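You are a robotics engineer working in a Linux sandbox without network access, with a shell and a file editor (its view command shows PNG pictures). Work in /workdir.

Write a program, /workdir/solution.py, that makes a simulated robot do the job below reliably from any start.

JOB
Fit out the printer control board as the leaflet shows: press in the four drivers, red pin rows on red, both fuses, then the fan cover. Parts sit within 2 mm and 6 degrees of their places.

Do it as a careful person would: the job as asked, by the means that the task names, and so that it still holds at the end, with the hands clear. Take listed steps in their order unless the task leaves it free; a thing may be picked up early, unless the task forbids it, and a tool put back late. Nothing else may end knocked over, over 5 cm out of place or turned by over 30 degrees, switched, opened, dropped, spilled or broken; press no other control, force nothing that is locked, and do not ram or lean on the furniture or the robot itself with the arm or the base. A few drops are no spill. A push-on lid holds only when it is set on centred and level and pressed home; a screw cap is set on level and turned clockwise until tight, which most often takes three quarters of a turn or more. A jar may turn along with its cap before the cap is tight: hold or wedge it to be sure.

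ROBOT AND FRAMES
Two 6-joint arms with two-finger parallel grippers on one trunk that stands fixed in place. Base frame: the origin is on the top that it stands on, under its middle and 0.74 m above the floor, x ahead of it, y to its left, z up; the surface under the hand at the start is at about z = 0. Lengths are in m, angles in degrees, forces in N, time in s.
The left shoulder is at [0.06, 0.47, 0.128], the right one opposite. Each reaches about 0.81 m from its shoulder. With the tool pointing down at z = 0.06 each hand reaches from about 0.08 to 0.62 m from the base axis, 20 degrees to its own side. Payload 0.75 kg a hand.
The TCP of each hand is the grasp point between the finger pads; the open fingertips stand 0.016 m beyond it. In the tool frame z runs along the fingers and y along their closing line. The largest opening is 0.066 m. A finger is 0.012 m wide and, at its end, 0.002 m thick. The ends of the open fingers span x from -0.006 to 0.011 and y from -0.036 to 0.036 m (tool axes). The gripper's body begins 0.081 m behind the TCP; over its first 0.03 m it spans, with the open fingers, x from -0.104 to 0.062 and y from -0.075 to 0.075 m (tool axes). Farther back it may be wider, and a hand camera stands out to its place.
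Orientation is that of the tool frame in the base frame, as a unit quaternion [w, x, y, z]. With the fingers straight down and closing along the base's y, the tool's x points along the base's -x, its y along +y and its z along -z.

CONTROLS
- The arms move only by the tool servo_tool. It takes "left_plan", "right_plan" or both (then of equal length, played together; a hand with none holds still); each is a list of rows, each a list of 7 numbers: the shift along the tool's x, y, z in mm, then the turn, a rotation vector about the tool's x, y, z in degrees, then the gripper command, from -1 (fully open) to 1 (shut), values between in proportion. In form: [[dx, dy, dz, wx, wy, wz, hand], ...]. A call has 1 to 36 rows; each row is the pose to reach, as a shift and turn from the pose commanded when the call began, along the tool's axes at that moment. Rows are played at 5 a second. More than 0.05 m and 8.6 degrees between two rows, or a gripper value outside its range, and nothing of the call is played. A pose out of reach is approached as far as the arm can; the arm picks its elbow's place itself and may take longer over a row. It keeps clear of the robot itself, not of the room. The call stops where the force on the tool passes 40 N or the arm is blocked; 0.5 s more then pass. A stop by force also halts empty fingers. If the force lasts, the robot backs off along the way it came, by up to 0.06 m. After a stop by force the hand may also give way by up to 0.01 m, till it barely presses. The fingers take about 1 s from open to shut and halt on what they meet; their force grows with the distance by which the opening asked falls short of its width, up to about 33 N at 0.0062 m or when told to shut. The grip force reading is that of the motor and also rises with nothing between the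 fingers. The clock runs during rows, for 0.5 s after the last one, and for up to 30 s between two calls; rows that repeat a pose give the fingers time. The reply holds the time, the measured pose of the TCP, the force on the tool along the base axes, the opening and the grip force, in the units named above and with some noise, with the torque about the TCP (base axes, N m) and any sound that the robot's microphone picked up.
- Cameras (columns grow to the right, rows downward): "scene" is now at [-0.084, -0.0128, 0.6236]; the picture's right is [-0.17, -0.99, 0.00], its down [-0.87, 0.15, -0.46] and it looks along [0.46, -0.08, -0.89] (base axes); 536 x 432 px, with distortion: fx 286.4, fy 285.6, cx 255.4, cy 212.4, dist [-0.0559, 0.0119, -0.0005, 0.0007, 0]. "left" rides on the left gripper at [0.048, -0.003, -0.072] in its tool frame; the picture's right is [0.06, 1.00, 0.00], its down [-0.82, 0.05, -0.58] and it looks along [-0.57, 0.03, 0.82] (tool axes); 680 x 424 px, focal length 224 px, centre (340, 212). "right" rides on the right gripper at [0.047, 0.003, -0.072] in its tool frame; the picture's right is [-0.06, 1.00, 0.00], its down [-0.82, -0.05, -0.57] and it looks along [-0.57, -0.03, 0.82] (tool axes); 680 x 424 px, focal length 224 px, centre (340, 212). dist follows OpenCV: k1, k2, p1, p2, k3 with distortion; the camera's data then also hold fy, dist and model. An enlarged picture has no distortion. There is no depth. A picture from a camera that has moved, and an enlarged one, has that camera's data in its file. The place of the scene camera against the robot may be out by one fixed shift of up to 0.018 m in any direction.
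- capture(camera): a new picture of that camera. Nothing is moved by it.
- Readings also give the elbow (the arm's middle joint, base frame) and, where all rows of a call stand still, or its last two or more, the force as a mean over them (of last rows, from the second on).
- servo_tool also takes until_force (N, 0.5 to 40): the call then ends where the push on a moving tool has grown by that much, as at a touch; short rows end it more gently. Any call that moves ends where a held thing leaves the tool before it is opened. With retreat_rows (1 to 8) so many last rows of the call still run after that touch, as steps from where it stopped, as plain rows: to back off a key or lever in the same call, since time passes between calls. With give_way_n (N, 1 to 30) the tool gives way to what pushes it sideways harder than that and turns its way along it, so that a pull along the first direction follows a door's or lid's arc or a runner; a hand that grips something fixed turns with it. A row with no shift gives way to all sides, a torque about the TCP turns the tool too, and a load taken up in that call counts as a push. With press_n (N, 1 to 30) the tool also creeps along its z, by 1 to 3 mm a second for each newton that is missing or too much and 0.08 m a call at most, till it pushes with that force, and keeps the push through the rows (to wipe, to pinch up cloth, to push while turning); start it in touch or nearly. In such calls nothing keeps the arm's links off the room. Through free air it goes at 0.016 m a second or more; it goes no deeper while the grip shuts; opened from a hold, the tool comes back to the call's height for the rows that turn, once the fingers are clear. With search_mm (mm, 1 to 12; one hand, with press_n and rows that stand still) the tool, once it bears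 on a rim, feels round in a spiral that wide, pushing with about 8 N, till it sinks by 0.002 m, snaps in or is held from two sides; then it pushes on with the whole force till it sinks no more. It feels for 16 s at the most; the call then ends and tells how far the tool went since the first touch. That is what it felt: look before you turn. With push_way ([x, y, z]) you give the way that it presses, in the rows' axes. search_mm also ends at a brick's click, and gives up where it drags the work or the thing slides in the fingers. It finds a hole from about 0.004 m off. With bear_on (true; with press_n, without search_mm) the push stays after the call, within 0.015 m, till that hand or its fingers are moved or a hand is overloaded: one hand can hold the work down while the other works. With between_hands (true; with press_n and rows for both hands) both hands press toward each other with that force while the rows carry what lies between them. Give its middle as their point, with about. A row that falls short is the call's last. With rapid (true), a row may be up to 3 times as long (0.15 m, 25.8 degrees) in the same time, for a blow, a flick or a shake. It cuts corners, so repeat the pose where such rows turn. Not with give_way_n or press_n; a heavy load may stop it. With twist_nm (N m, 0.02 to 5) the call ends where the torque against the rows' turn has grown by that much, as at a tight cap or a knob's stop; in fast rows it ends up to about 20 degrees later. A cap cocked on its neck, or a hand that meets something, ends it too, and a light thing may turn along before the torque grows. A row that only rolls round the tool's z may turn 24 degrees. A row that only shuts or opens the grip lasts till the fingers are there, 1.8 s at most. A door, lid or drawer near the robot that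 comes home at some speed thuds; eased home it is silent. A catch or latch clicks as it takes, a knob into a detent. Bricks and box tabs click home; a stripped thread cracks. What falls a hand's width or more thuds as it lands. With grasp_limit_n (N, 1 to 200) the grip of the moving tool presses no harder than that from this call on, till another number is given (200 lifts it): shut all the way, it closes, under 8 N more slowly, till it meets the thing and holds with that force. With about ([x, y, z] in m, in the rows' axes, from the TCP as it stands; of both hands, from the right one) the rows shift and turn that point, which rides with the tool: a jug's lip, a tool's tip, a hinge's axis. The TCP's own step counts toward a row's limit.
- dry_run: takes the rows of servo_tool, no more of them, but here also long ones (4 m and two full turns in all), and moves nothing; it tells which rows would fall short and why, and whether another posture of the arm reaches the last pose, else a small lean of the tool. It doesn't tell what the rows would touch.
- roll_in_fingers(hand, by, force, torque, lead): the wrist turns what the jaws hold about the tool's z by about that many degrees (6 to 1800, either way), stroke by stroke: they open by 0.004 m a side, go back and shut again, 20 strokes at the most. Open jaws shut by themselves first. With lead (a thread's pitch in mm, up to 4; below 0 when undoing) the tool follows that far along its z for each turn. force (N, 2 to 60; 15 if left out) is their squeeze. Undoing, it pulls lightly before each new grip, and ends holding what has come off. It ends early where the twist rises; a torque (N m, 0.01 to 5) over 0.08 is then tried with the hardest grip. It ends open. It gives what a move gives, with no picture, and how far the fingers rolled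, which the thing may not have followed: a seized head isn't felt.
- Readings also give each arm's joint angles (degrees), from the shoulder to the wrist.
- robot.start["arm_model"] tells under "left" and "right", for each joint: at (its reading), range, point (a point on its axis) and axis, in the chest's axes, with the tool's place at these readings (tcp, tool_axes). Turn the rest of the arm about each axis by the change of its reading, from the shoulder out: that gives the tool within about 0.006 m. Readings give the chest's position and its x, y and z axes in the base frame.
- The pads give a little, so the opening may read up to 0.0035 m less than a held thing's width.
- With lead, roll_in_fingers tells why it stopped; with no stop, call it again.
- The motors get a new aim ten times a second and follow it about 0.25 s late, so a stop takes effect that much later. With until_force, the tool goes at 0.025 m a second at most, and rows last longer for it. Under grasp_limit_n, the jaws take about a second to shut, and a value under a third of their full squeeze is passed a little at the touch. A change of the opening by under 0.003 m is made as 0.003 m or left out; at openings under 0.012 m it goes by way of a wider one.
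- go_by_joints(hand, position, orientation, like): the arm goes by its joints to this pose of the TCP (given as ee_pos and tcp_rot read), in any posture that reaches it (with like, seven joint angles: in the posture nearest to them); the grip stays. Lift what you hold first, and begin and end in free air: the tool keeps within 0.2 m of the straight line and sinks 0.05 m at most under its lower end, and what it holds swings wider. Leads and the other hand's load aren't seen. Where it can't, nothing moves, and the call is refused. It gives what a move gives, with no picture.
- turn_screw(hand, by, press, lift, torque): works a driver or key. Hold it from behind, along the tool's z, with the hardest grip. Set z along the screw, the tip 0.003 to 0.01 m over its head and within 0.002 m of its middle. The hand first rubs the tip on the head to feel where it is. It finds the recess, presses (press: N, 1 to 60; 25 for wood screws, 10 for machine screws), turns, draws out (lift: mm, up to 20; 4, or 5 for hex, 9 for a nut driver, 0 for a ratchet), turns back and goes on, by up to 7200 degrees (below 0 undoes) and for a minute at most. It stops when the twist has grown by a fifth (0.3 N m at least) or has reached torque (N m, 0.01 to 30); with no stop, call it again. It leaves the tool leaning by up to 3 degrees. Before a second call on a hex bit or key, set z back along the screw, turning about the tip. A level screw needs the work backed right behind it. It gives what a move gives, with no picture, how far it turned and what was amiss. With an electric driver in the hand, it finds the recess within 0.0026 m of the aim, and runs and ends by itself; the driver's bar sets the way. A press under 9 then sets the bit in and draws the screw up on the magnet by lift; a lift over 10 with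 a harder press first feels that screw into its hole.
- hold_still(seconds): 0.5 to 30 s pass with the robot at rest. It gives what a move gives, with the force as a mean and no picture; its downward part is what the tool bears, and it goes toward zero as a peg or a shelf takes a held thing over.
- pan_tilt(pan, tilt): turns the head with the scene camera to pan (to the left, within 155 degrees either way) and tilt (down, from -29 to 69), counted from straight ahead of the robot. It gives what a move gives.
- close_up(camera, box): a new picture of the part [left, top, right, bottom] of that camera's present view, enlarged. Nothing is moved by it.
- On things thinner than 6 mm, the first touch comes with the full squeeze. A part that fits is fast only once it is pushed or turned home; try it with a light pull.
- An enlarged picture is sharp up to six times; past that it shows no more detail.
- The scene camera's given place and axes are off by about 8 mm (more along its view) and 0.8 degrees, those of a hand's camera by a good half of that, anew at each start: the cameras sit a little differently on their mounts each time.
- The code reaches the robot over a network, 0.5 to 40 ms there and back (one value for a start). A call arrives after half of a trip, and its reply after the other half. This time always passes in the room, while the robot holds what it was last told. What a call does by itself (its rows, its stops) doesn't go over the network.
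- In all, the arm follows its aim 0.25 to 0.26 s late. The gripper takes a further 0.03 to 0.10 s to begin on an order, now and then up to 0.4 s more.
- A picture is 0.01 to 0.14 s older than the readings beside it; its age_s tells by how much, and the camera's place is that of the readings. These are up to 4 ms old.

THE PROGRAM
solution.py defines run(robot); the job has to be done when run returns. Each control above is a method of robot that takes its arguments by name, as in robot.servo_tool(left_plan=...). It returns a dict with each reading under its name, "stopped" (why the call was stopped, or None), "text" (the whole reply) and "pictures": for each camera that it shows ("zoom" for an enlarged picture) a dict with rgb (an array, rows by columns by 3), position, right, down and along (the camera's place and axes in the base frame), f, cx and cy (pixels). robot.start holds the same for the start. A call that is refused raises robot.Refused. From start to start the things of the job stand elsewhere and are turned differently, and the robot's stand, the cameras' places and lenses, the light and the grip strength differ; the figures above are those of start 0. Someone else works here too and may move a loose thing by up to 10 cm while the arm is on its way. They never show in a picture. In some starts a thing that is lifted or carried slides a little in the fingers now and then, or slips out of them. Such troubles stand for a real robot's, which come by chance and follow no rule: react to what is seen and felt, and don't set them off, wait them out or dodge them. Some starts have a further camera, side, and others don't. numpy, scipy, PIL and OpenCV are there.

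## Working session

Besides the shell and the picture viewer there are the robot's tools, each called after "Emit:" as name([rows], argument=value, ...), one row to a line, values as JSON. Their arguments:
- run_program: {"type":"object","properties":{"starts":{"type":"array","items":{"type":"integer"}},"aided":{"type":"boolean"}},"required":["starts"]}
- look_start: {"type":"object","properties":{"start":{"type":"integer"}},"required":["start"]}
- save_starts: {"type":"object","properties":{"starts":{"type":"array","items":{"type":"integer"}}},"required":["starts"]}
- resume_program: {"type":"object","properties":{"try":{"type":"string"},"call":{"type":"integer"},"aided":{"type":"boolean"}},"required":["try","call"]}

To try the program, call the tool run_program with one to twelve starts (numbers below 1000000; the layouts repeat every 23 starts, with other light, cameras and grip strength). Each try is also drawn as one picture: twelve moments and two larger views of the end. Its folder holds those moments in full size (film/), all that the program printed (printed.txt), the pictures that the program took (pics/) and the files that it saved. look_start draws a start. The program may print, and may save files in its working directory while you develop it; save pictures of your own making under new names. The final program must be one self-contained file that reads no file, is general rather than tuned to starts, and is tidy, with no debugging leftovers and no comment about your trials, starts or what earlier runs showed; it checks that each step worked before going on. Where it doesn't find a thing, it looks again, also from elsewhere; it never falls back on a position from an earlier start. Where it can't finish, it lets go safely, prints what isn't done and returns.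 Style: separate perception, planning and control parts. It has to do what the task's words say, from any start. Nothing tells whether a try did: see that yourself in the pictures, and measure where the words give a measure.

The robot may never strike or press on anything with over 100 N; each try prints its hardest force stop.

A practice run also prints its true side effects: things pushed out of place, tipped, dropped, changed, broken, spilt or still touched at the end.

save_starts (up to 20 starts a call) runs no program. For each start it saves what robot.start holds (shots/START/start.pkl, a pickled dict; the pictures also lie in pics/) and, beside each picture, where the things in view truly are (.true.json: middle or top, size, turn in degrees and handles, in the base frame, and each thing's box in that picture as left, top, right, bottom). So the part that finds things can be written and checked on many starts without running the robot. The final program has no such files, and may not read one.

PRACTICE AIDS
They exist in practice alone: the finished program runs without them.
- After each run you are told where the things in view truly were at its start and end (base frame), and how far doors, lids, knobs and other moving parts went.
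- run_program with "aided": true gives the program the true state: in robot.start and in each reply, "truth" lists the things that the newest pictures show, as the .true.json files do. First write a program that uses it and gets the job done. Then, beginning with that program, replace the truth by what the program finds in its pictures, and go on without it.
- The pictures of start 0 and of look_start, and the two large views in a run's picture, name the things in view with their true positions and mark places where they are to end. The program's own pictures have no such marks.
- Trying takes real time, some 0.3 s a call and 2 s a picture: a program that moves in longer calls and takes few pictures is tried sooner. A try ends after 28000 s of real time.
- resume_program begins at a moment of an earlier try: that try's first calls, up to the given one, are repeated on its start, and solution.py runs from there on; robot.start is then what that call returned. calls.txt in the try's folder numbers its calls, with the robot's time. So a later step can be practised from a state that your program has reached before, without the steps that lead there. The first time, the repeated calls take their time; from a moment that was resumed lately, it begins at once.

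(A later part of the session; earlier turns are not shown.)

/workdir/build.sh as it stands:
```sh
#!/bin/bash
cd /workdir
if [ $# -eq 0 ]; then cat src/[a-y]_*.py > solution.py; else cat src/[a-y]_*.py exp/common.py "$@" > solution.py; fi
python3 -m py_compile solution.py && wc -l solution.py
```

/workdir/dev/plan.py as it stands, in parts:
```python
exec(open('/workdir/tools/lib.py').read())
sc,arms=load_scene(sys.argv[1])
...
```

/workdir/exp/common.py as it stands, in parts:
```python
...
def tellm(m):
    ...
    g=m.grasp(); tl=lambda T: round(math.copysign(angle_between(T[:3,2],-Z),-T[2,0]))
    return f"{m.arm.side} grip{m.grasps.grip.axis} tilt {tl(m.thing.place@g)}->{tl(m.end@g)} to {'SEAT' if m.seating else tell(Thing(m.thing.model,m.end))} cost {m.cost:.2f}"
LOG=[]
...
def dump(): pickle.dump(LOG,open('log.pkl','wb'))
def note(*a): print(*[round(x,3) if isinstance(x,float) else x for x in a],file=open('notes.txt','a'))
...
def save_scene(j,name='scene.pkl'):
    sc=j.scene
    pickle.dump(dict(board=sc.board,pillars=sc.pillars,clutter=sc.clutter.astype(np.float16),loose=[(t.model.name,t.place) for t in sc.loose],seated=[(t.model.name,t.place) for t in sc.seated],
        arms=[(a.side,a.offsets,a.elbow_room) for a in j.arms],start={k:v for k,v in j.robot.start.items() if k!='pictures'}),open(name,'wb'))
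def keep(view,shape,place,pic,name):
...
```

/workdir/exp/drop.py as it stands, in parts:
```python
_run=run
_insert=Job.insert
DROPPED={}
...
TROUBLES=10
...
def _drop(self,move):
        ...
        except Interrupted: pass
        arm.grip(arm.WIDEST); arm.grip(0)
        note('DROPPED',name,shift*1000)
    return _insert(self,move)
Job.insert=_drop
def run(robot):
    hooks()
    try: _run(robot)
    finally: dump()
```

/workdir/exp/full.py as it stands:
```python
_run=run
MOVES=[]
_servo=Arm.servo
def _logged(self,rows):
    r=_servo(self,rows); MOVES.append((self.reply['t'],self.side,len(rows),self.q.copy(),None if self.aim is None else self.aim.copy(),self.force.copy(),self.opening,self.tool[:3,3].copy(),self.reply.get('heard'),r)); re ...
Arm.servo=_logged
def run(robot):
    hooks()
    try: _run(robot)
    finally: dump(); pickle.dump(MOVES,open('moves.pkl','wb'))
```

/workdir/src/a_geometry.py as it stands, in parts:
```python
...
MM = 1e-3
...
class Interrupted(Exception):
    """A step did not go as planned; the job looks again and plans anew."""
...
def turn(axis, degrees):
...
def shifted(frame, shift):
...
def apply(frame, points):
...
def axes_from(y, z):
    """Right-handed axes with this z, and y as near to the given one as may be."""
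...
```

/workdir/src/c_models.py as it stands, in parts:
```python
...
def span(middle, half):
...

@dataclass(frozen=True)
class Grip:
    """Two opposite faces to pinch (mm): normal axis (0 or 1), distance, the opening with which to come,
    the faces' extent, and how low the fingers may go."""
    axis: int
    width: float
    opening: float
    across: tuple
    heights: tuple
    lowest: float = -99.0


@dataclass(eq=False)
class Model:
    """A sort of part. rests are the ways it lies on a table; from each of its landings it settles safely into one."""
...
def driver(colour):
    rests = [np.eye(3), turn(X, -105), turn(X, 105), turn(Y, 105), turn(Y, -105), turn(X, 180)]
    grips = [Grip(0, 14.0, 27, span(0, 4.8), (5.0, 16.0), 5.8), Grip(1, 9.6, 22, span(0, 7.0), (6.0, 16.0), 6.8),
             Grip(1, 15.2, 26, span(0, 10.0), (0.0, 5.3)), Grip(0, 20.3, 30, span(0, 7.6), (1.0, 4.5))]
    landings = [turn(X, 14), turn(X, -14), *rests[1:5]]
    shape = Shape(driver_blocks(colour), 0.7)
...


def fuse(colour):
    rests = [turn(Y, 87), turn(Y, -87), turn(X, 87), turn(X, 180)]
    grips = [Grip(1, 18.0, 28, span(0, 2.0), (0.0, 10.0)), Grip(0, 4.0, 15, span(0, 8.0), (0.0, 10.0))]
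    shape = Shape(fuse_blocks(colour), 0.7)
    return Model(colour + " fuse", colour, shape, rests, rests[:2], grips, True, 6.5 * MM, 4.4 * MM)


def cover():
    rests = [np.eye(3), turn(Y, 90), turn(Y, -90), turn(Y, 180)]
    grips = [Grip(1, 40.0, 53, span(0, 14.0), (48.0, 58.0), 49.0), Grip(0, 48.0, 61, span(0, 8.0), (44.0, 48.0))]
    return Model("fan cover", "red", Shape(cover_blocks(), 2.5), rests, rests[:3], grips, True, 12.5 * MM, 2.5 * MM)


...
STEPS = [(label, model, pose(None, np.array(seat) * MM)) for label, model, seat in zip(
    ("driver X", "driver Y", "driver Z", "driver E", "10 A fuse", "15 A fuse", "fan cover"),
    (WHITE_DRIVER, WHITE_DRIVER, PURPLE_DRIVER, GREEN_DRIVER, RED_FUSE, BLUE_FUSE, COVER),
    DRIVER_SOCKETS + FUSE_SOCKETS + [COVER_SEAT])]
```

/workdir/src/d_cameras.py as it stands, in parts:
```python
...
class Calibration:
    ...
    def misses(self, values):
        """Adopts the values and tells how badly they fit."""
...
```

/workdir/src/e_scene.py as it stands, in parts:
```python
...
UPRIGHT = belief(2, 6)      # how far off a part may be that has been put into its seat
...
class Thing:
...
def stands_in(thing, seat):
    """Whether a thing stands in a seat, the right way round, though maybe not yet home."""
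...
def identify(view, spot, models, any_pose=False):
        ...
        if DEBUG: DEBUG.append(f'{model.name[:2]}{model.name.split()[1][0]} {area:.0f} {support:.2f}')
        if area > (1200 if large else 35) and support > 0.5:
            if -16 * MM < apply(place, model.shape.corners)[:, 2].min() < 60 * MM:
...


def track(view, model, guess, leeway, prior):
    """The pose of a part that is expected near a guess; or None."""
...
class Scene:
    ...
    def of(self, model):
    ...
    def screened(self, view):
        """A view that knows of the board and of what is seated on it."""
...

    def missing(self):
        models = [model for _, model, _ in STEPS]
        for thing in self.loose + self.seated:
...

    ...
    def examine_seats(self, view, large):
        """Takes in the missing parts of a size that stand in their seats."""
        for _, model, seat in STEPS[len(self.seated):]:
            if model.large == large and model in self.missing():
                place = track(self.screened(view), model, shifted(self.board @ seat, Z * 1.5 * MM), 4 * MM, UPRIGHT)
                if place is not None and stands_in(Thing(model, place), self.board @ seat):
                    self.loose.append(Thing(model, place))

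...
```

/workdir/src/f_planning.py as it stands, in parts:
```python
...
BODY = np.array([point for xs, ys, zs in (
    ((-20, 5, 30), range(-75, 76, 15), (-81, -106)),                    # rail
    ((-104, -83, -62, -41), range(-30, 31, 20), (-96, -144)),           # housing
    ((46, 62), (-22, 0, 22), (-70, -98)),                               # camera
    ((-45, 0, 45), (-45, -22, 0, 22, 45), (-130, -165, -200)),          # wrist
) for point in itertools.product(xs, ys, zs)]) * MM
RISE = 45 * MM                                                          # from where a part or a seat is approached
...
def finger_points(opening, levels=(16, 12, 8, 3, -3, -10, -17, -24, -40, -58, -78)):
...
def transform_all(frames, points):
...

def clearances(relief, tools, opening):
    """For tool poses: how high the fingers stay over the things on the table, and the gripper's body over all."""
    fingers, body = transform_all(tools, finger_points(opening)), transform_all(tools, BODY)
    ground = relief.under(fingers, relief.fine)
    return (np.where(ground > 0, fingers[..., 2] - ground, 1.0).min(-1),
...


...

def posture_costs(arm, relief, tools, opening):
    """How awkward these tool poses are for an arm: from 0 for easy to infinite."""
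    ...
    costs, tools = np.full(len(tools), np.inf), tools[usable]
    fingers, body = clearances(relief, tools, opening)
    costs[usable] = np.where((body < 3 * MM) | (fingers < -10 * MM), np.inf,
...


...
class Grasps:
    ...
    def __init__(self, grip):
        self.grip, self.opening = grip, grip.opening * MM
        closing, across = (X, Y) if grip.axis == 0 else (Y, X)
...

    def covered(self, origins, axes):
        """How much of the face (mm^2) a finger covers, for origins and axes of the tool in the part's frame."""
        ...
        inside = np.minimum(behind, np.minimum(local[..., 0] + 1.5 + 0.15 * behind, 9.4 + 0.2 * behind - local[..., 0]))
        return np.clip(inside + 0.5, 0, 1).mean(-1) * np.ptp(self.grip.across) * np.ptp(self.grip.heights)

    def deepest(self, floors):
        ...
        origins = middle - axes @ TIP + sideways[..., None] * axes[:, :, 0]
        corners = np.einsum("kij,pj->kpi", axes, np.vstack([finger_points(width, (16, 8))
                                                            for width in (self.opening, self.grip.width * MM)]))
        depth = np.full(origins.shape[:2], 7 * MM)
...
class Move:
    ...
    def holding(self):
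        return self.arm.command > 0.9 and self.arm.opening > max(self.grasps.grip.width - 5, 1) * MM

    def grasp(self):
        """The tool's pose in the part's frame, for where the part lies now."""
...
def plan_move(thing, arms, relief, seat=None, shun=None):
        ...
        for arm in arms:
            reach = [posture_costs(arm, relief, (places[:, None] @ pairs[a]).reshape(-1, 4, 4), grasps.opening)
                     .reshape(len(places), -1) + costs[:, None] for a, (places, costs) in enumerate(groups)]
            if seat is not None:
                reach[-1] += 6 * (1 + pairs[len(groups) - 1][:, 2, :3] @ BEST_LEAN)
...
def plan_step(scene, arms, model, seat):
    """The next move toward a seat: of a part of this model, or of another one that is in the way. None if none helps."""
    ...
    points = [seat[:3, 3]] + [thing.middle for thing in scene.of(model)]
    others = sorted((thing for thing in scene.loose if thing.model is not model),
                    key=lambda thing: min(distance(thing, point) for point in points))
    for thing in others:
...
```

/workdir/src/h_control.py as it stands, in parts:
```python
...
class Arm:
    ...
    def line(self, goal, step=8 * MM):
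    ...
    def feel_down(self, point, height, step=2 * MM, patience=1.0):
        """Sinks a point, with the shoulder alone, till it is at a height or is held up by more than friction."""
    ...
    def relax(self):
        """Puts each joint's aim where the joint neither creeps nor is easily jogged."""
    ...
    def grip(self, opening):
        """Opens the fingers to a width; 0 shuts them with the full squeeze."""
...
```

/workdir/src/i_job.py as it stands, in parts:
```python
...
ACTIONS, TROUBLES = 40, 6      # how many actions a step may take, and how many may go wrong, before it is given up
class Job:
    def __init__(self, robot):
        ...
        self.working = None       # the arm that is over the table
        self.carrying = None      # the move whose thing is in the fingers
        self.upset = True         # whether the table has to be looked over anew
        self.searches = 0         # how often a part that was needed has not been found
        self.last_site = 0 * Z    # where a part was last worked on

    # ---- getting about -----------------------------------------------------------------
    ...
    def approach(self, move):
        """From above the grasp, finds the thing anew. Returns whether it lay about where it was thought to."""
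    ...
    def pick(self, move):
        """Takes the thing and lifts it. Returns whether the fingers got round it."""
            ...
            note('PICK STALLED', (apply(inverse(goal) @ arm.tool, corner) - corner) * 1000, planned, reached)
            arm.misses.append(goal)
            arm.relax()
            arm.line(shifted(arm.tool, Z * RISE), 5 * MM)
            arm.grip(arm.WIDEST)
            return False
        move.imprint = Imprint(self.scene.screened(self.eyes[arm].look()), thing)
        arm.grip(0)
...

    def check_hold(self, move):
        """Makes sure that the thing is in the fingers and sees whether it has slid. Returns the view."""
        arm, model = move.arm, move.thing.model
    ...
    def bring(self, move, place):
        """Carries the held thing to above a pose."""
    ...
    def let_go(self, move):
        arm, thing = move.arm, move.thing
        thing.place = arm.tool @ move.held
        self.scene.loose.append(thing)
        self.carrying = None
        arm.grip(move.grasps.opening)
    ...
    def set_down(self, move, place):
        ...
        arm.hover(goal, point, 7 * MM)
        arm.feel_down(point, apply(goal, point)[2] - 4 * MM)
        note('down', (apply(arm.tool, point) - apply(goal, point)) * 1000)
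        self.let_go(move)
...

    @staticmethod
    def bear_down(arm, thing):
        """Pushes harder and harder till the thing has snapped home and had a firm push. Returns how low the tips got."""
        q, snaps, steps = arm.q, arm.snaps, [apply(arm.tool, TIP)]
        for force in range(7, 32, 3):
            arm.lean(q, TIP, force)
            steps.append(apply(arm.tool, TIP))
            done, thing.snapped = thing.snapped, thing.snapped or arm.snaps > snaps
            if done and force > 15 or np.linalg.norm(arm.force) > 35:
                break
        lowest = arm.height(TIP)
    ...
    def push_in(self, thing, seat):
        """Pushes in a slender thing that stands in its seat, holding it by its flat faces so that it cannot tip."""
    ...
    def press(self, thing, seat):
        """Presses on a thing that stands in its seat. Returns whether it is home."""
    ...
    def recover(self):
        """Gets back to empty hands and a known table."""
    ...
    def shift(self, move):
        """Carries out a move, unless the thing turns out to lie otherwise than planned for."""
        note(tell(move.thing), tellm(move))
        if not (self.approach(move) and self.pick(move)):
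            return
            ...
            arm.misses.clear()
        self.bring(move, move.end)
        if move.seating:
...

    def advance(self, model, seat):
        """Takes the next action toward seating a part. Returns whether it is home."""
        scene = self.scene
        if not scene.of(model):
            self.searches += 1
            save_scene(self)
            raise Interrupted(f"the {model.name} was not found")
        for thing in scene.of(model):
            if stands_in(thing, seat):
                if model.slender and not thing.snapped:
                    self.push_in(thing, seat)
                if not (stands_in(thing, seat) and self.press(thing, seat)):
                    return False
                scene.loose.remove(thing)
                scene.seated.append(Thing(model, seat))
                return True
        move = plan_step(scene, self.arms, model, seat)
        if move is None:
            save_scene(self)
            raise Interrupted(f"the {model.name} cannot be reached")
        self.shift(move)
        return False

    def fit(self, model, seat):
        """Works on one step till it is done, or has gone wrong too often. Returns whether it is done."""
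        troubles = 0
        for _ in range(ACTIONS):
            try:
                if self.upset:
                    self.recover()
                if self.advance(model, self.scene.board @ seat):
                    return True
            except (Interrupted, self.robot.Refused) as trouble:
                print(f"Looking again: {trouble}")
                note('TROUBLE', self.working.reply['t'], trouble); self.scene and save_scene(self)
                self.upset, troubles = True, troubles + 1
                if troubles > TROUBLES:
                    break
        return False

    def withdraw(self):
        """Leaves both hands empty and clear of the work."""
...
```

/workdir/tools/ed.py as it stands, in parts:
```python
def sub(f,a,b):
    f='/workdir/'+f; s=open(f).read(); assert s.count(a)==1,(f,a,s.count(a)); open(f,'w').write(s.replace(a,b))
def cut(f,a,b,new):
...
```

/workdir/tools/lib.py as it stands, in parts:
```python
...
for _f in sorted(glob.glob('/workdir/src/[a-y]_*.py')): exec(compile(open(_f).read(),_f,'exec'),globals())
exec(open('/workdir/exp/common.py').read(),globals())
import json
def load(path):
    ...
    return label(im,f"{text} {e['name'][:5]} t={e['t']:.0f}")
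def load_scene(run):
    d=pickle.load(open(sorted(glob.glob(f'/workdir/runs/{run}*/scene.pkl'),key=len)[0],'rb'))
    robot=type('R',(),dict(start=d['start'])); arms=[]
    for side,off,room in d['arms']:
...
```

View /workdir/v/a.png

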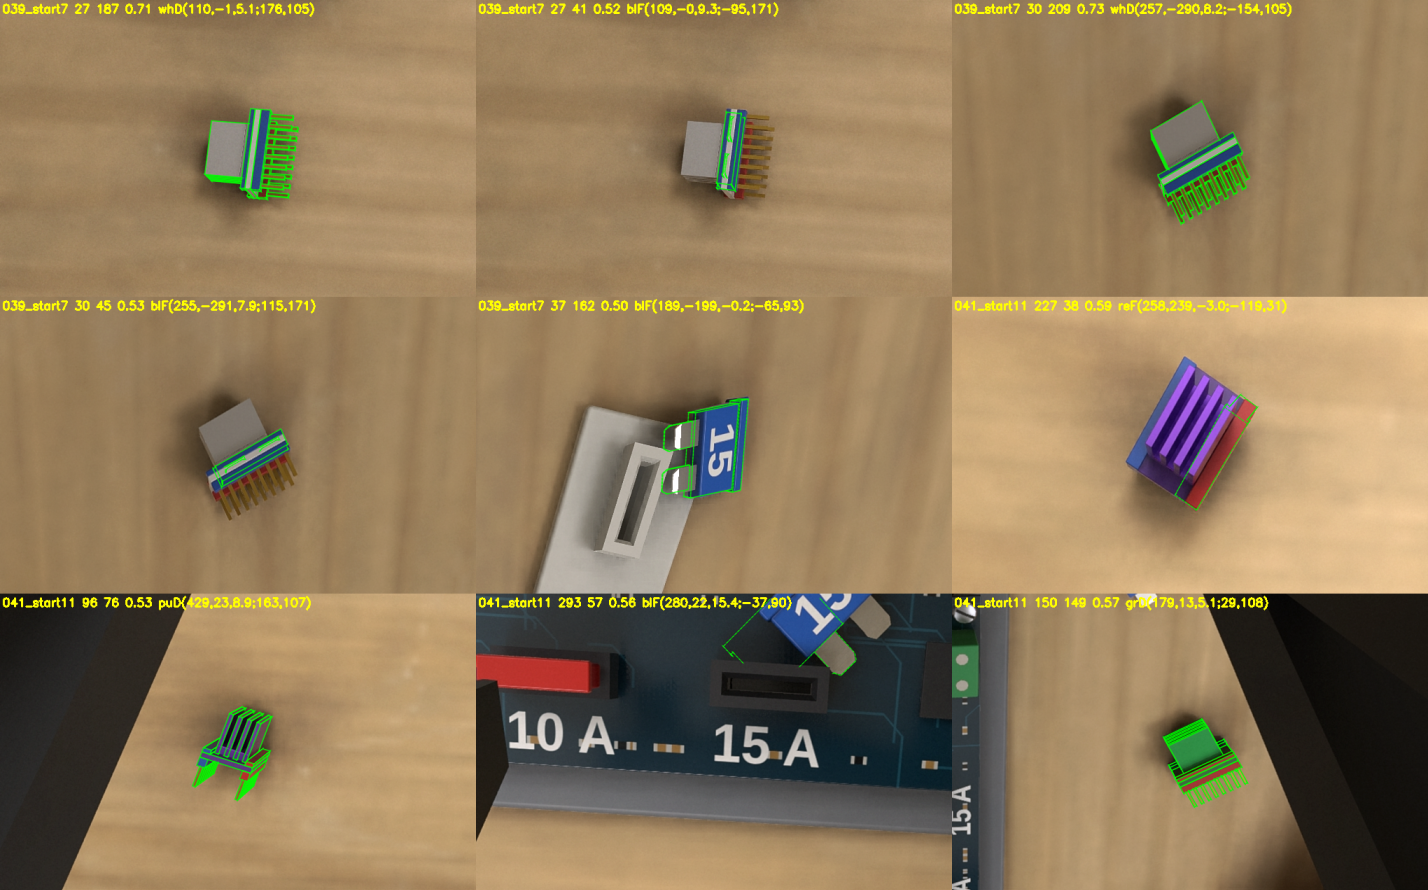

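```bash
cd /workdir && cat > /tmp/e5.py <<'EOF'
exec(open('/workdir/tools/ed.py').read())
sub('src/e_scene.py','area > (1200 if large else 35)','area > (1200 if large else 50)')
cut('src/c_models.py','@dataclass(frozen=True)\nclass Grip:','@dataclass(eq=False)\nclass Model:','''@dataclass(frozen=True)
class Grip:
    """A box (mm) to pinch by its faces across one axis, the opening with which to come, and how low the fingers may go."""
    box: tuple
    axis: int
    opening: float
    lowest: float = -99.0

    @property
    def width(self):
        return np.ptp(self.box[self.axis])


''')
sub('src/c_models.py','''    grips = [Grip(0, 14.0, 27, span(0, 4.8), (5.0, 16.0), 5.8), Grip(1, 9.6, 22, span(0, 7.0), (6.0, 16.0), 6.8),
             Grip(1, 15.2, 26, span(0, 10.0), (0.0, 5.3)), Grip(0, 20.3, 30, span(0, 7.6), (1.0, 4.5))]
''','''    heat_sink, headers = (span(0, 7.0), span(0, 4.8), (5.0, 16.0)), (span(0, 10.17), span(0, 7.6), (0.5, 5.0))
    grips = [Grip(heat_sink, 0, 27, 6.3), Grip(heat_sink, 1, 22, 6.8), Grip(headers, 1, 26), Grip(headers, 0, 30)]
''')
sub('src/c_models.py','''    grips = [Grip(1, 18.0, 28, span(0, 2.0), (0.0, 10.0)), Grip(0, 4.0, 15, span(0, 8.0), (0.0, 10.0))]
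''','''    body, whole = (span(0, 2.0), span(0, 9.0), (0.0, 10.0)), (span(0, 1.2), span(0, 6.0), (-6.5, 12.2))
    grips = [Grip(body, 1, 28), Grip(body, 0, 15), Grip(whole, 2, 27)]
''')
sub('src/c_models.py','''    grips = [Grip(1, 40.0, 53, span(0, 14.0), (48.0, 58.0), 49.0), Grip(0, 48.0, 61, span(0, 8.0), (44.0, 48.0))]
''','''    fan, bridge = (span(0, 14.0), span(0, 20.0), (48.0, 58.0)), (span(0, 24.0), span(0, 8.0), (44.0, 48.0))
    grips = [Grip(fan, 1, 53, 49.0), Grip(bridge, 0, 61)]
''')
cut('src/f_planning.py','''        self.grip, self.opening = grip''','''    def covered(''','''        self.grip, self.opening, self.width = grip, grip.opening * MM, grip.width * MM
        closing, first = np.eye(3)[grip.axis], X if grip.axis == 2 else -Z
        self.rotations = np.array([axes_from(side * closing, turn(closing, angle) @ first)
                                   for angle in range(0, 360, 4) for side in (-1, 1)])
        self.face = MM * np.array(list(itertools.product(*(
            [np.mean(extent)] if axis == grip.axis else np.linspace(*extent, 11) for axis, extent in enumerate(grip.box)))))
        self.area = np.prod(np.ptp(grip.box, axis=1)) / grip.width

''')
sub('src/f_planning.py','.mean(-1) * np.ptp(self.grip.across) * np.ptp(self.grip.heights)','.mean(-1) * self.area')
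sub('src/f_planning.py','''np.vstack([finger_points(width, (16, 8))
                                                            for width in (self.opening, self.grip.width * MM)]))''','''np.vstack([finger_points(width, (16, 8, 0))
                                                            for width in (self.opening, self.width)]))''')
sub('src/f_planning.py','''def clearances(relief, tools, opening):
    """For tool poses: how high the fingers stay over the things on the table, and the gripper's body over all."""
    fingers, body = transform_all(tools, finger_points(opening)), transform_all(tools, BODY)
''','''def clearances(relief, tools, *openings):
    """For tool poses: how high the fingers stay over the things on the table, and the gripper's body over all."""
    fingers = transform_all(tools, np.vstack([finger_points(opening) for opening in openings]))
    body = transform_all(tools, BODY)
''')
sub('src/f_planning.py','def posture_costs(arm, relief, tools, opening):','def posture_costs(arm, relief, tools, *openings):')
sub('src/f_planning.py','fingers, body = clearances(relief, tools, opening)','fingers, body = clearances(relief, tools, *openings)')
sub('src/f_planning.py','''            reach = [posture_costs(arm, relief, (places[:, None] @ pairs[a]).reshape(-1, 4, 4), grasps.opening)
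                     .reshape(len(places), -1) + costs[:, None] for a, (places, costs) in enumerate(groups)]
''','''            reach = [posture_costs(arm, relief, (places[:, None] @ pairs[a]).reshape(-1, 4, 4), grasps.opening,
                                   *[grasps.width] * (a == 0)).reshape(len(places), -1) + costs[:, None]
                     for a, (places, costs) in enumerate(groups)]
''')
sub('src/f_planning.py','''        return self.arm.command > 0.9 and self.arm.opening > max(self.grasps.grip.width - 5, 1) * MM''',
'''        return self.arm.command > 0.9 and self.arm.opening > max(self.grasps.width - 5 * MM, 1 * MM)''')
sub('src/f_planning.py','''    others = sorted((thing for thing in scene.loose if thing.model is not model),
''','''    others = sorted((thing for thing in scene.loose if thing.model is not model and not scene.in_own_seat(thing)),
''')
sub('src/e_scene.py','''    def missing(self):
''','''    def open_steps(self):
        """The steps that are not yet done: label, model and seat."""
        steps = [(label, model, self.board @ seat) for label, model, seat in STEPS]
        return [step for step in steps if not any(stands_in(thing, step[2]) for thing in self.seated)]

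    def in_own_seat(self, thing):
        return any(model is thing.model and stands_in(thing, seat) for _, model, seat in self.open_steps())

    def distrust(self, point):
        """Counts the seated parts near a point as loose again, so that they are checked and pressed anew."""
        for thing in [thing for thing in self.seated if np.linalg.norm(thing.middle - point) < 32 * MM]:
            self.seated.remove(thing)
            self.loose.append(thing)

    def missing(self):
''')
sub('src/e_scene.py','''        for _, model, seat in STEPS[len(self.seated):]:
            if model.large == large and model in self.missing():
                place = track(self.screened(view), model, shifted(self.board @ seat, Z * 1.5 * MM), 4 * MM, UPRIGHT)
                if place is not None and stands_in(Thing(model, place), self.board @ seat):
''','''        for _, model, seat in self.open_steps():
            if model.large == large and model in self.missing() and not any(stands_in(t, seat) for t in self.loose):
                place = track(self.screened(view), model, shifted(seat, Z * 1.5 * MM), 4 * MM, UPRIGHT)
                if place is not None and stands_in(Thing(model, place), seat):
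''')
J='src/i_job.py'
sub(J,'''        arm.grip(0)
        note('pick miss', (apply(arm.tool, corner) - apply(goal, corner)) * 1000, 'opening', arm.opening)
''','''        arm.grip(0)
        note('pick miss', (apply(arm.tool, corner) - apply(goal, corner)) * 1000, 'opening', arm.opening)
        if not -5 * MM < arm.opening - move.grasps.width < 1.7 * MM:
            note('PICK WIDTH', arm.opening)
            return self.back_off(move)
''')
sub(J,'''            arm.misses.append(goal)
            arm.relax()
            arm.line(shifted(arm.tool, Z * RISE), 5 * MM)
            arm.grip(arm.WIDEST)
            return False
''','''            return self.back_off(move)
''')
sub(J,'''    def check_hold(self, move):
''','''    @staticmethod
    def back_off(move):
        """Opens the fingers and lifts them clear."""
        arm = move.arm
        arm.grip(move.grasps.opening)
        arm.line(shifted(arm.tool, Z * RISE), 5 * MM)
        arm.grip(arm.WIDEST)

    def check_hold(self, move):
''')
sub(J,'''        self.carrying = None
        arm.grip(move.grasps.opening)
        arm.line(shifted(arm.tool, Z * RISE), 5 * MM)
        arm.grip(arm.WIDEST)
''','''        self.carrying = None
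        self.back_off(move)
''')
sub(J,'''        arm, thing = move.arm, move.thing
        thing.place = arm.tool @ move.held
        self.scene.loose.append(thing)
''','''        move.thing.place = move.arm.tool @ move.held
        self.scene.loose.append(move.thing)
''')
s=open(J).read().replace('            return self.back_off(move)\n','            self.back_off(move)\n            return False\n'); open(J,'w').write(s)
sub(J,'''        arm.feel_down(point, apply(goal, point)[2] - 4 * MM)
''','''        arm.feel_down(point, apply(goal, point)[2] + 3 * MM, patience=2.5)
        arm.feel_down(point, apply(goal, point)[2] - 4 * MM)
''')
cut(J,'''        if not (self.approach(move) and self.pick(move)):''','''        self.bring(move, move.end)''','''        move.arm.misses.append(move.thing.place @ move.grasp())
        if not self.approach(move):
            move.arm.misses.pop()
            return
        self.scene.distrust(move.thing.middle)
        if not self.pick(move):
            return
        self.check_hold(move)
        for arm in self.arms:
            arm.misses.clear()
''')
cut(J,'''    def advance(self''','''    def withdraw(self''','''    def advance(self, model, seat):
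        """Takes the next action toward seating a part."""
        scene = self.scene
        if not scene.of(model):
            self.searches += 1
            raise Interrupted(f"the {model.name} was not found")
        for thing in scene.of(model):
            if stands_in(thing, seat):
                if model.slender and not thing.snapped:
                    self.push_in(thing, seat)
                if stands_in(thing, seat) and self.press(thing, seat):
                    scene.loose.remove(thing)
                    scene.seated.append(Thing(model, seat, snapped=True))
                    note('DONE', model.name, self.working.reply['t'])
                return
        move = plan_step(scene, self.arms, model, seat)
        if move is None:
            raise Interrupted(f"the {model.name} cannot be reached")
        self.shift(move)

    def open_steps(self):
        return self.scene.open_steps() if self.scene else STEPS

    def work(self):
        """Works through the steps in their order, till all are done or one has gone wrong too often."""
        fewest, actions, troubles = len(STEPS), 0, 0
        while self.open_steps() and actions < ACTIONS and troubles <= TROUBLES:
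            actions += 1
            try:
                if self.upset:
                    self.recover()
                self.advance(*self.open_steps()[0][1:])
            except (Interrupted, self.robot.Refused) as trouble:
                print(f"Looking again: {trouble}")
                note('TROUBLE', self.working.reply['t'], trouble); self.scene and save_scene(self, f"scene{self.working.reply['t']:04.0f}.pkl")
                self.upset, troubles = True, troubles + 1
            if len(self.open_steps()) < fewest:
                fewest, actions, troubles = len(self.open_steps()), 0, 0

''')
s=open(J).read(); s=s[:s.index('def run(robot):')]+'''def run(robot):
    job = Job(robot)
    job.work()
    job.withdraw()
    left = [label for label, _, _ in job.open_steps()]
    print("Not done: " + ", ".join(left) if left else "All parts are pressed home.")
'''; open(J,'w').write(s)
sub('tools/lib.py','''def load_scene(run):
    d=pickle.load(open(sorted(glob.glob(f'/workdir/runs/{run}*/scene.pkl'),key=len)[0],'rb'))''','''def load_scene(run):
    run,_,t=run.partition('@')
    d=pickle.load(open(sorted(glob.glob(f'/workdir/runs/{run}/scene*{t}*.pkl'))[-1],'rb'))''')
sub('exp/common.py',"arms=[(a.side","t=j.working.reply['t'],arms=[(a.side")
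sub('exp/common.py',"pickle.dump(dict(board","import gzip; pickle.dump(dict(board")
sub('exp/common.py',"grip{m.grasps.grip.axis}","grip{m.thing.model.grips.index(m.grasps.grip)}")
s=open('exp/drop.py').read(); s=s.replace('_run=run\n','')[:s.replace('_run=run\n','').index('def run(robot)')]; open('exp/drop.py','w').write(s)
EOF
python3 /tmp/e5.py; sed -i 's/import gzip; //' exp/common.py; sed -n '/    def pick/,/    def back_off/p;/    def shift/,/    def advance/p' src/i_job.py;  python3 dev/plan.py 040_start6 2>&1 | grep -v None; python3 dev/plan.py 041_start11 | grep -v None | cut -c1-120; python3 dev/plan.py 041_start9 | grep -v None | cut -c1-120
```

```text
    def pick(self, move):
        """Takes the thing and lifts it. Returns whether the fingers got round it."""
        arm, thing, axis = move.arm, move.thing, move.grasps.grip.axis
        goal = thing.place @ move.grasp()
        corner = min(finger_points(0, (16,)), key=lambda point: goal[2, :3] @ point) * [1, 0, 1]
        arm.grip(move.grasps.opening)
        arm.hover(goal, corner, 6 * MM)
        arm.line_up(goal, corner, 0.6 * MM, 1.5, 4)
        level = apply(goal, corner)[2]
        flat = np.ptp(thing.corners[:, 2]) < 11 * MM and level < thing.corners[:, 2].min() + 1.5 * MM
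        arm.feel_down(corner, level - 3 * MM * flat, 2 * MM, 1.3)
        planned, reached = (move.grasps.covered(tool[:3, 3], tool[:3, :3]) for tool in inverse(thing.place) @ [goal, arm.tool])
        note('cover', planned, reached)
        if reached < (0.6 if move.seating else 0.35) * planned:
            note('PICK STALLED', (apply(inverse(goal) @ arm.tool, corner) - corner) * 1000, planned, reached)
            self.back_off(move)
            return False
        move.imprint = Imprint(self.scene.screened(self.eyes[arm].look()), thing)
        arm.grip(0)
        note('pick miss', (apply(arm.tool, corner) - apply(goal, corner)) * 1000, 'opening', arm.opening)
        if not -5 * MM < arm.opening - move.grasps.width < 1.7 * MM:
            note('PICK WIDTH', arm.opening)
            self.back_off(move)
            return False
        held = inverse(arm.tool) @ thing.place
        middle = apply(held, move.grasps.face.mean(0))
        move.held = pose(align(held[:3, axis] * np.sign(held[1, axis]), Y), middle * [1, 0, 1]) @ shifted(held, -middle)
        self.scene.loose.remove(thing)
        self.carrying, thing.snapped = move, False
        arm.line(shifted(arm.tool, Z * RISE))
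        return True

    @staticmethod
    def back_off(move):
    def shift(self, move):
        """Carries out a move, unless the thing turns out to lie otherwise than planned for."""
        note(tell(move.thing), tellm(move))
        move.arm.misses.append(move.thing.place @ move.grasp())
        if not self.approach(move):
            move.arm.misses.pop()
            return
        self.scene.distrust(move.thing.middle)
        if not self.pick(move):
            return
        self.check_hold(move)
        for arm in self.arms:
            arm.misses.clear()
        self.bring(move, move.end)
        if move.seating:
            self.insert(move)
        else:
            self.check_hold(move)
            self.set_down(move, move.end)

    def advance(self, model, seat):
driver E grD(292,-97,21.5;61,179) right grip3 tilt -40->35 to grD(240,-350,7.5;-160,105) cost 6.69
driver E grD(240,-350,7.5;-160,105) right grip0 tilt -37->54 to grD(280,-380,12.3;0,14) cost 2.44
driver E grD(280,-380,11.0;0,0) right grip0 tilt 12->12 to SEAT cost 1.11
10 A fuse reF(136,-194,2.2;93,87) right grip0 tilt -43->44 to SEAT cost 2.95
15 A fuse blF(307,113,2.2;-55,87) right grip0 tilt -43->44 to SEAT cost 3.14
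fan cover faC(191,117,24.0;-147,90) left grip0 tilt 42->-48 to faC(150,90,29.0;40,0) cost 2.74
fan cover faC(150,90,29.0;40,0) right grip0 tilt 12->12 to SEAT cost 1.10
fan cover faC(276,-384,24.0;40,90) right grip0 tilt -50->40 to SEAT cost 1.98
driver Z puD(325,-127,22.9;-179,178) left grip3 tilt 46->-27 to puD(160,120,7.5;-120,105) cost 6.98
driver Z puD(160,120,7.5;-120,105) left grip0 tilt -37->54 to puD(150,-200,12.3;40,14) cost 2.47
driver Z puD(150,-200,11.0;40,0) right grip0 tilt 12->12 to SEAT cost 1.11
driver E grD(305,-395,7.5;-124,105) right grip0 tilt -37->54 to grD(340,-380,12.3;0,14) cost 2.44
driver E grD(340,-380,11.0;0,0) right grip0 tilt 12->12 to SEAT cost 1.11
10 A fuse reF(168,-76,2.2;-148,87) right grip0 tilt -43->44 to SEAT cost 2.95
15 A fuse blF(325,44,2.2;-4,87) left grip0 tilt 1->1 to blF(390,50,2.2;100,87) cost 4.22
15 A fuse blF(390,50,2.2;100,87) right grip0 tilt -43->44 to SEAT cost 2.95
fan cover faC(170,49,24.0;144,90) right grip0 tilt 34->-56 to faC(150,40,29.0;-40,0) cost 2.66
fan cover faC(150,40,29.0;-40,0) right grip0 tilt 12->12 to SEAT cost 1.10
```

```bash
cd /workdir && cat > /tmp/e6.py <<'EOF'
exec(open('/workdir/tools/ed.py').read())
J='src/i_job.py'
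sub(J,'''        self.scene.distrust(move.thing.middle)
        if not self.pick(move):
            return
''','''        if not self.pick(move):
            return
        if not move.thing.model.large:
            self.scene.distrust(move.thing.middle)
''')
sub(J,'''        note('cover', planned, reached)
''','''        note('cover', planned, reached, (apply(arm.tool, corner) - apply(goal, corner)) * 1000, arm.reply['t'])
''')
EOF
python3 /tmp/e6.py; ./build.sh exp/full.py
```

```text
2165 solution.py
```

Emit:
run_program(starts=[11,1,5,13,18])

```text
start 11: the program ran to its end; ended at 1832 s after 1772 calls; force stops 0; side effects: none; picture: runs/042_start11/film.png
truly, at the start (base frame, m): white motor driver middle [0.443, 0.037, 0.008], turned -15.0 degrees; white motor driver middle [0.332, -0.248, 0.008], turned 2.0 degrees; purple motor driver middle [0.18, -0.122, 0.008], turned -105.0 degrees; green motor driver middle [0.312, -0.16, 0.008], turned -14.0 degrees; red blade fuse middle [0.421, -0.217, 0.002], turned -106.0 degrees; blue blade fuse middle [0.205, -0.056, 0.002], turned 33.0 degrees; fan cover middle [0.129, 0.017, 0.024], turned -105.0 degrees; fuse holder middle [0.235, -0.148, 0.006], turned -90.0 degrees; control board leaflet middle [0.597, 0.115, 0.133], turned -86.0 degrees; yellow air duct middle [0.364, 0.281, 0.011], turned -90.0 degrees; green air duct middle [0.42, 0.291, 0.011], turned -90.0 degrees; fan shroud middle [0.39, 0.36, 0.023], turned -90.0 degrees; carriage front plate middle [0.27, 0.375, 0.014], turned -90.0 degrees; hot end middle [0.403, 0.425, 0.011], turned -90.0 degrees
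truly, at the end (base frame, m): red blade fuse middle [0.276, 0.065, 0.022], turned -90.0 degrees; blue blade fuse middle [0.276, 0.025, 0.023], turned 90.0 degrees; fan cover middle [0.328, 0.02, 0.034], turned 90.0 degrees; carriage front plate middle [0.27, 0.375, 0.014], turned -90.0 degrees; wheel spacer middle [0.217, 0.499, 0.005], turned 90.0 degrees; fan shroud middle [0.39, 0.36, 0.023], turned -90.0 degrees; hot end middle [0.403, 0.425, 0.011], turned -90.0 degrees; wheel spacer middle [0.217, 0.543, 0.005], turned 90.0 degrees; carriage back plate middle [0.31, 0.565, 0.027], turned -90.0 degrees; hot end clamp middle [0.425, 0.49, 0.013], turned -90.0 degrees; yellow air duct middle [0.364, 0.281, 0.011], turned -90.0 degrees; wheel spacer middle [0.217, 0.587, 0.005], turned 90.0 degrees; green air duct middle [0.42, 0.291, 0.011], turned -90.0 degrees; hot end fan middle [0.425, 0.565, 0.005], turned -90.0 degrees; wheel spacer middle [0.217, 0.631, 0.005], turned 90.0 degrees; fan guard middle [0.425, 0.637, 0.004], turned -90.0 degrees
Looking again: the red fuse does not go in
Looking again: the red fuse does not go in
Looking again: the red fuse does not go in
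Looking again: the red fuse is not where it was
All parts are pressed home.

start 1: the program ran to its end; ended at 1132 s after 968 calls; force stops 0; side effects: none; picture: runs/042_start1/film.png
truly, at the start (base frame, m): white motor driver middle [0.17, -0.349, 0.008], turned -122.0 degrees; white motor driver middle [0.457, -0.218, 0.008], turned -30.0 degrees; purple motor driver middle [0.35, -0.257, 0.008], turned 174.0 degrees; green motor driver middle [0.461, -0.033, 0.008], turned -70.0 degrees; red blade fuse middle [0.334, -0.126, 0.007], turned -28.0 degrees; blue blade fuse middle [0.416, -0.034, 0.002], turned -81.0 degrees; fan cover middle [0.376, 0.127, 0.024], turned -9.0 degrees; fuse holder middle [0.235, -0.198, 0.006], turned -90.0 degrees; yellow air duct middle [0.364, 0.231, 0.011], turned -90.0 degrees; green air duct middle [0.42, 0.241, 0.011], turned -90.0 degrees; control board leaflet middle [0.61, -0.036, 0.133], turned -94.0 degrees; fan shroud middle [0.39, 0.31, 0.023], turned -90.0 degrees; carriage front plate middle [0.27, 0.325, 0.014], turned -90.0 degrees; hot end middle [0.403, 0.375, 0.011], turned -90.0 degrees
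truly, at the end (base frame, m): white motor driver middle [0.328, -0.014, 0.025], turned -90.0 degrees; white motor driver middle [0.328, 0.018, 0.025], turned -90.0 degrees; purple motor driver middle [0.328, -0.046, 0.025], turned -90.0 degrees; red blade fuse middle [0.276, 0.015, 0.022], turned 90.0 degrees; blue blade fuse middle [0.276, -0.025, 0.022], turned 90.0 degrees; fan cover middle [0.328, -0.03, 0.034], turned -90.0 degrees; wheel spacer middle [0.217, 0.449, 0.005], turned 90.0 degrees; carriage front plate middle [0.27, 0.325, 0.014], turned -90.0 degrees; wheel spacer middle [0.217, 0.493, 0.005], turned 90.0 degrees; carriage back plate middle [0.31, 0.515, 0.027], turned -90.0 degrees; hot end middle [0.403, 0.375, 0.011], turned -90.0 degrees; wheel spacer middle [0.217, 0.537, 0.005], turned 90.0 degrees; hot end clamp middle [0.425, 0.44, 0.013], turned -90.0 degrees; fan shroud middle [0.39, 0.31, 0.023], turned -90.0 degrees; wheel spacer middle [0.217, 0.581, 0.005], turned 90.0 degrees; hot end fan middle [0.425, 0.515, 0.005], turned -90.0 degrees
All parts are pressed home.

start 5: the program ran to its end; ended at 1138 s after 947 calls; force stops 1, the hardest at 40 N; side effects: none; picture: runs/042_start5/film.png
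truly, at the start (base frame, m): white motor driver middle [0.324, -0.235, 0.008], turned 152.0 degrees; white motor driver middle [0.396, -0.139, 0.008], turned 142.0 degrees; purple motor driver middle [0.162, 0.047, 0.008], turned -117.0 degrees; green motor driver middle [0.229, -0.022, 0.008], turned 49.0 degrees; red blade fuse middle [0.061, -0.13, 0.002], turned 177.0 degrees; blue blade fuse middle [0.389, -0.299, 0.002], turned 4.0 degrees; fan cover middle [0.411, 0.067, 0.024], turned 130.0 degrees; yellow air duct middle [0.364, 0.231, 0.011], turned -90.0 degrees; fuse holder middle [0.235, -0.198, 0.006], turned -90.0 degrees; green air duct middle [0.42, 0.241, 0.011], turned -90.0 degrees; control board leaflet middle [0.61, 0.004, 0.133], turned -91.0 degrees; fan shroud middle [0.39, 0.31, 0.023], turned -90.0 degrees; carriage front plate middle [0.27, 0.325, 0.014], turned -90.0 degrees; hot end middle [0.403, 0.375, 0.011], turned -90.0 degrees
truly, at the end (base frame, m): red blade fuse middle [0.276, 0.015, 0.022], turned 90.0 degrees; blue blade fuse middle [0.276, -0.025, 0.022], turned 90.0 degrees; fan cover middle [0.328, -0.03, 0.034], turned 90.0 degrees; wheel spacer middle [0.217, 0.449, 0.005], turned 90.0 degrees; carriage front plate middle [0.27, 0.325, 0.014], turned -90.0 degrees; wheel spacer middle [0.217, 0.493, 0.005], turned 90.0 degrees; carriage back plate middle [0.31, 0.515, 0.027], turned -90.0 degrees; wheel spacer middle [0.217, 0.537, 0.005], turned 90.0 degrees; hot end middle [0.403, 0.375, 0.011], turned -90.0 degrees; hot end clamp middle [0.425, 0.44, 0.013], turned -90.0 degrees; fan shroud middle [0.39, 0.31, 0.023], turned -90.0 degrees; wheel spacer middle [0.217, 0.581, 0.005], turned 90.0 degrees; hot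 end fan middle [0.425, 0.515, 0.005], turned -90.0 degrees; yellow air duct middle [0.364, 0.231, 0.011], turned -90.0 degrees; fuse holder middle [0.235, -0.198, 0.006], turned -90.0 degrees; green air duct middle [0.42, 0.241, 0.011], turned -90.0 degrees
Looking again: the right arm stopped: stopped in row 1 (right hand): the force on the tool passed its limit at 40 N (the readings are from after the stop); the commanded pose is now the measured one
All parts are pressed home.

start 13: the program ran to its end; ended at 1494 s after 1295 calls; force stops 0; side effects: none; picture: runs/042_start13/film.png
truly, at the start (base frame, m): white motor driver middle [0.425, -0.146, 0.008], turned -34.0 degrees; white motor driver middle [0.363, -0.191, 0.008], turned 135.0 degrees; purple motor driver middle [0.18, 0.008, 0.008], turned 2.0 degrees; green motor driver middle [0.416, -0.085, 0.008], turned 71.0 degrees; red blade fuse middle [0.175, -0.055, 0.002], turned -49.0 degrees; blue blade fuse middle [0.249, 0.123, 0.002], turned 62.0 degrees; fan cover middle [0.419, 0.032, 0.024], turned 131.0 degrees; yellow air duct middle [0.364, 0.231, 0.011], turned -90.0 degrees; fuse holder middle [0.235, -0.198, 0.006], turned -90.0 degrees; green air duct middle [0.42, 0.241, 0.011], turned -90.0 degrees; fan shroud middle [0.39, 0.31, 0.023], turned -90.0 degrees; carriage front plate middle [0.27, 0.325, 0.014], turned -90.0 degrees; control board leaflet middle [0.623, -0.024, 0.133], turned -91.0 degrees; hot end middle [0.403, 0.375, 0.011], turned -90.0 degrees; hot end clamp middle [0.425, 0.44, 0.013], turned -90.0 degrees; wheel spacer middle [0.217, 0.449, 0.005], turned 90.0 degrees
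truly, at the end (base frame, m): white motor driver middle [0.328, -0.014, 0.025], turned -90.0 degrees; white motor driver middle [0.328, 0.018, 0.025], turned -91.0 degrees; purple motor driver middle [0.328, -0.046, 0.025], turned -90.0 degrees; green motor driver middle [0.328, -0.078, 0.025], turned -90.0 degrees; red blade fuse middle [0.276, 0.015, 0.022], turned -90.0 degrees; blue blade fuse middle [0.276, -0.025, 0.022], turned 90.0 degrees; fan cover middle [0.328, -0.03, 0.034], turned 90.0 degrees; wheel spacer middle [0.217, 0.449, 0.005], turned 90.0 degrees; carriage front plate middle [0.27, 0.325, 0.014], turned -90.0 degrees; wheel spacer middle [0.217, 0.493, 0.005], turned 90.0 degrees; carriage back plate middle [0.31, 0.515, 0.027], turned -90.0 degrees; hot end middle [0.403, 0.375, 0.011], turned -90.0 degrees; wheel spacer middle [0.217, 0.537, 0.005], turned 90.0 degrees; hot end clamp middle [0.425, 0.44, 0.013], turned -90.0 degrees; fan shroud middle [0.39, 0.31, 0.023], turned -90.0 degrees; wheel spacer middle [0.217, 0.581, 0.005], turned 90.0 degrees
Looking again: the red fuse is not where it was
Looking again: the fan cover is not where it was
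All parts are pressed home.

start 18: the program ran to its end; ended at 1103 s after 952 calls; force stops 0; side effects: none; picture: runs/042_start18/film.png
truly, at the start (base frame, m): white motor driver middle [0.452, -0.093, 0.008], turned 179.0 degrees; white motor driver middle [0.069, -0.205, 0.008], turned 129.0 degrees; purple motor driver middle [0.294, -0.184, 0.008], turned -83.0 degrees; green motor driver middle [0.419, -0.193, 0.008], turned 43.0 degrees; red blade fuse middle [0.113, -0.11, 0.002], turned -113.0 degrees; blue blade fuse middle [0.223, -0.342, 0.002], turned 151.0 degrees; fan cover middle [0.362, 0.084, 0.024], turned 149.0 degrees; yellow air duct middle [0.364, 0.231, 0.011], turned -90.0 degrees; green air duct middle [0.42, 0.241, 0.011], turned -90.0 degrees; control board leaflet middle [0.615, -0.03, 0.133], turned -89.0 degrees; fuse holder middle [0.235, -0.198, 0.006], turned -90.0 degrees; fan shroud middle [0.39, 0.31, 0.023], turned -90.0 degrees; carriage front plate middle [0.27, 0.325, 0.014], turned -90.0 degrees; hot end middle [0.403, 0.375, 0.011], turned -90.0 degrees; hot end clamp middle [0.425, 0.44, 0.013], turned -90.0 degrees
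truly, at the end (base frame, m): fan cover middle [0.328, -0.03, 0.034], turned -90.0 degrees; wheel spacer middle [0.217, 0.449, 0.005], turned 90.0 degrees; carriage front plate middle [0.27, 0.325, 0.014], turned -90.0 degrees; wheel spacer middle [0.217, 0.493, 0.005], turned 90.0 degrees; carriage back plate middle [0.31, 0.515, 0.027], turned -90.0 degrees; wheel spacer middle [0.217, 0.537, 0.005], turned 90.0 degrees; hot end middle [0.403, 0.375, 0.011], turned -90.0 degrees; hot end clamp middle [0.425, 0.44, 0.013], turned -90.0 degrees; fan shroud middle [0.39, 0.31, 0.023], turned -90.0 degrees; wheel spacer middle [0.217, 0.581, 0.005], turned 90.0 degrees; hot end fan middle [0.425, 0.515, 0.005], turned -90.0 degrees; yellow air duct middle [0.364, 0.231, 0.011], turned -90.0 degrees; fuse holder middle [0.235, -0.198, 0.006], turned -90.0 degrees; green air duct middle [0.42, 0.241, 0.011], turned -90.0 degrees; carriage wheel middle [0.281, 0.65, 0.005], turned 90.0 degrees; fan guard middle [0.425, 0.587, 0.004], turned -90.0 degrees
All parts are pressed home.
```

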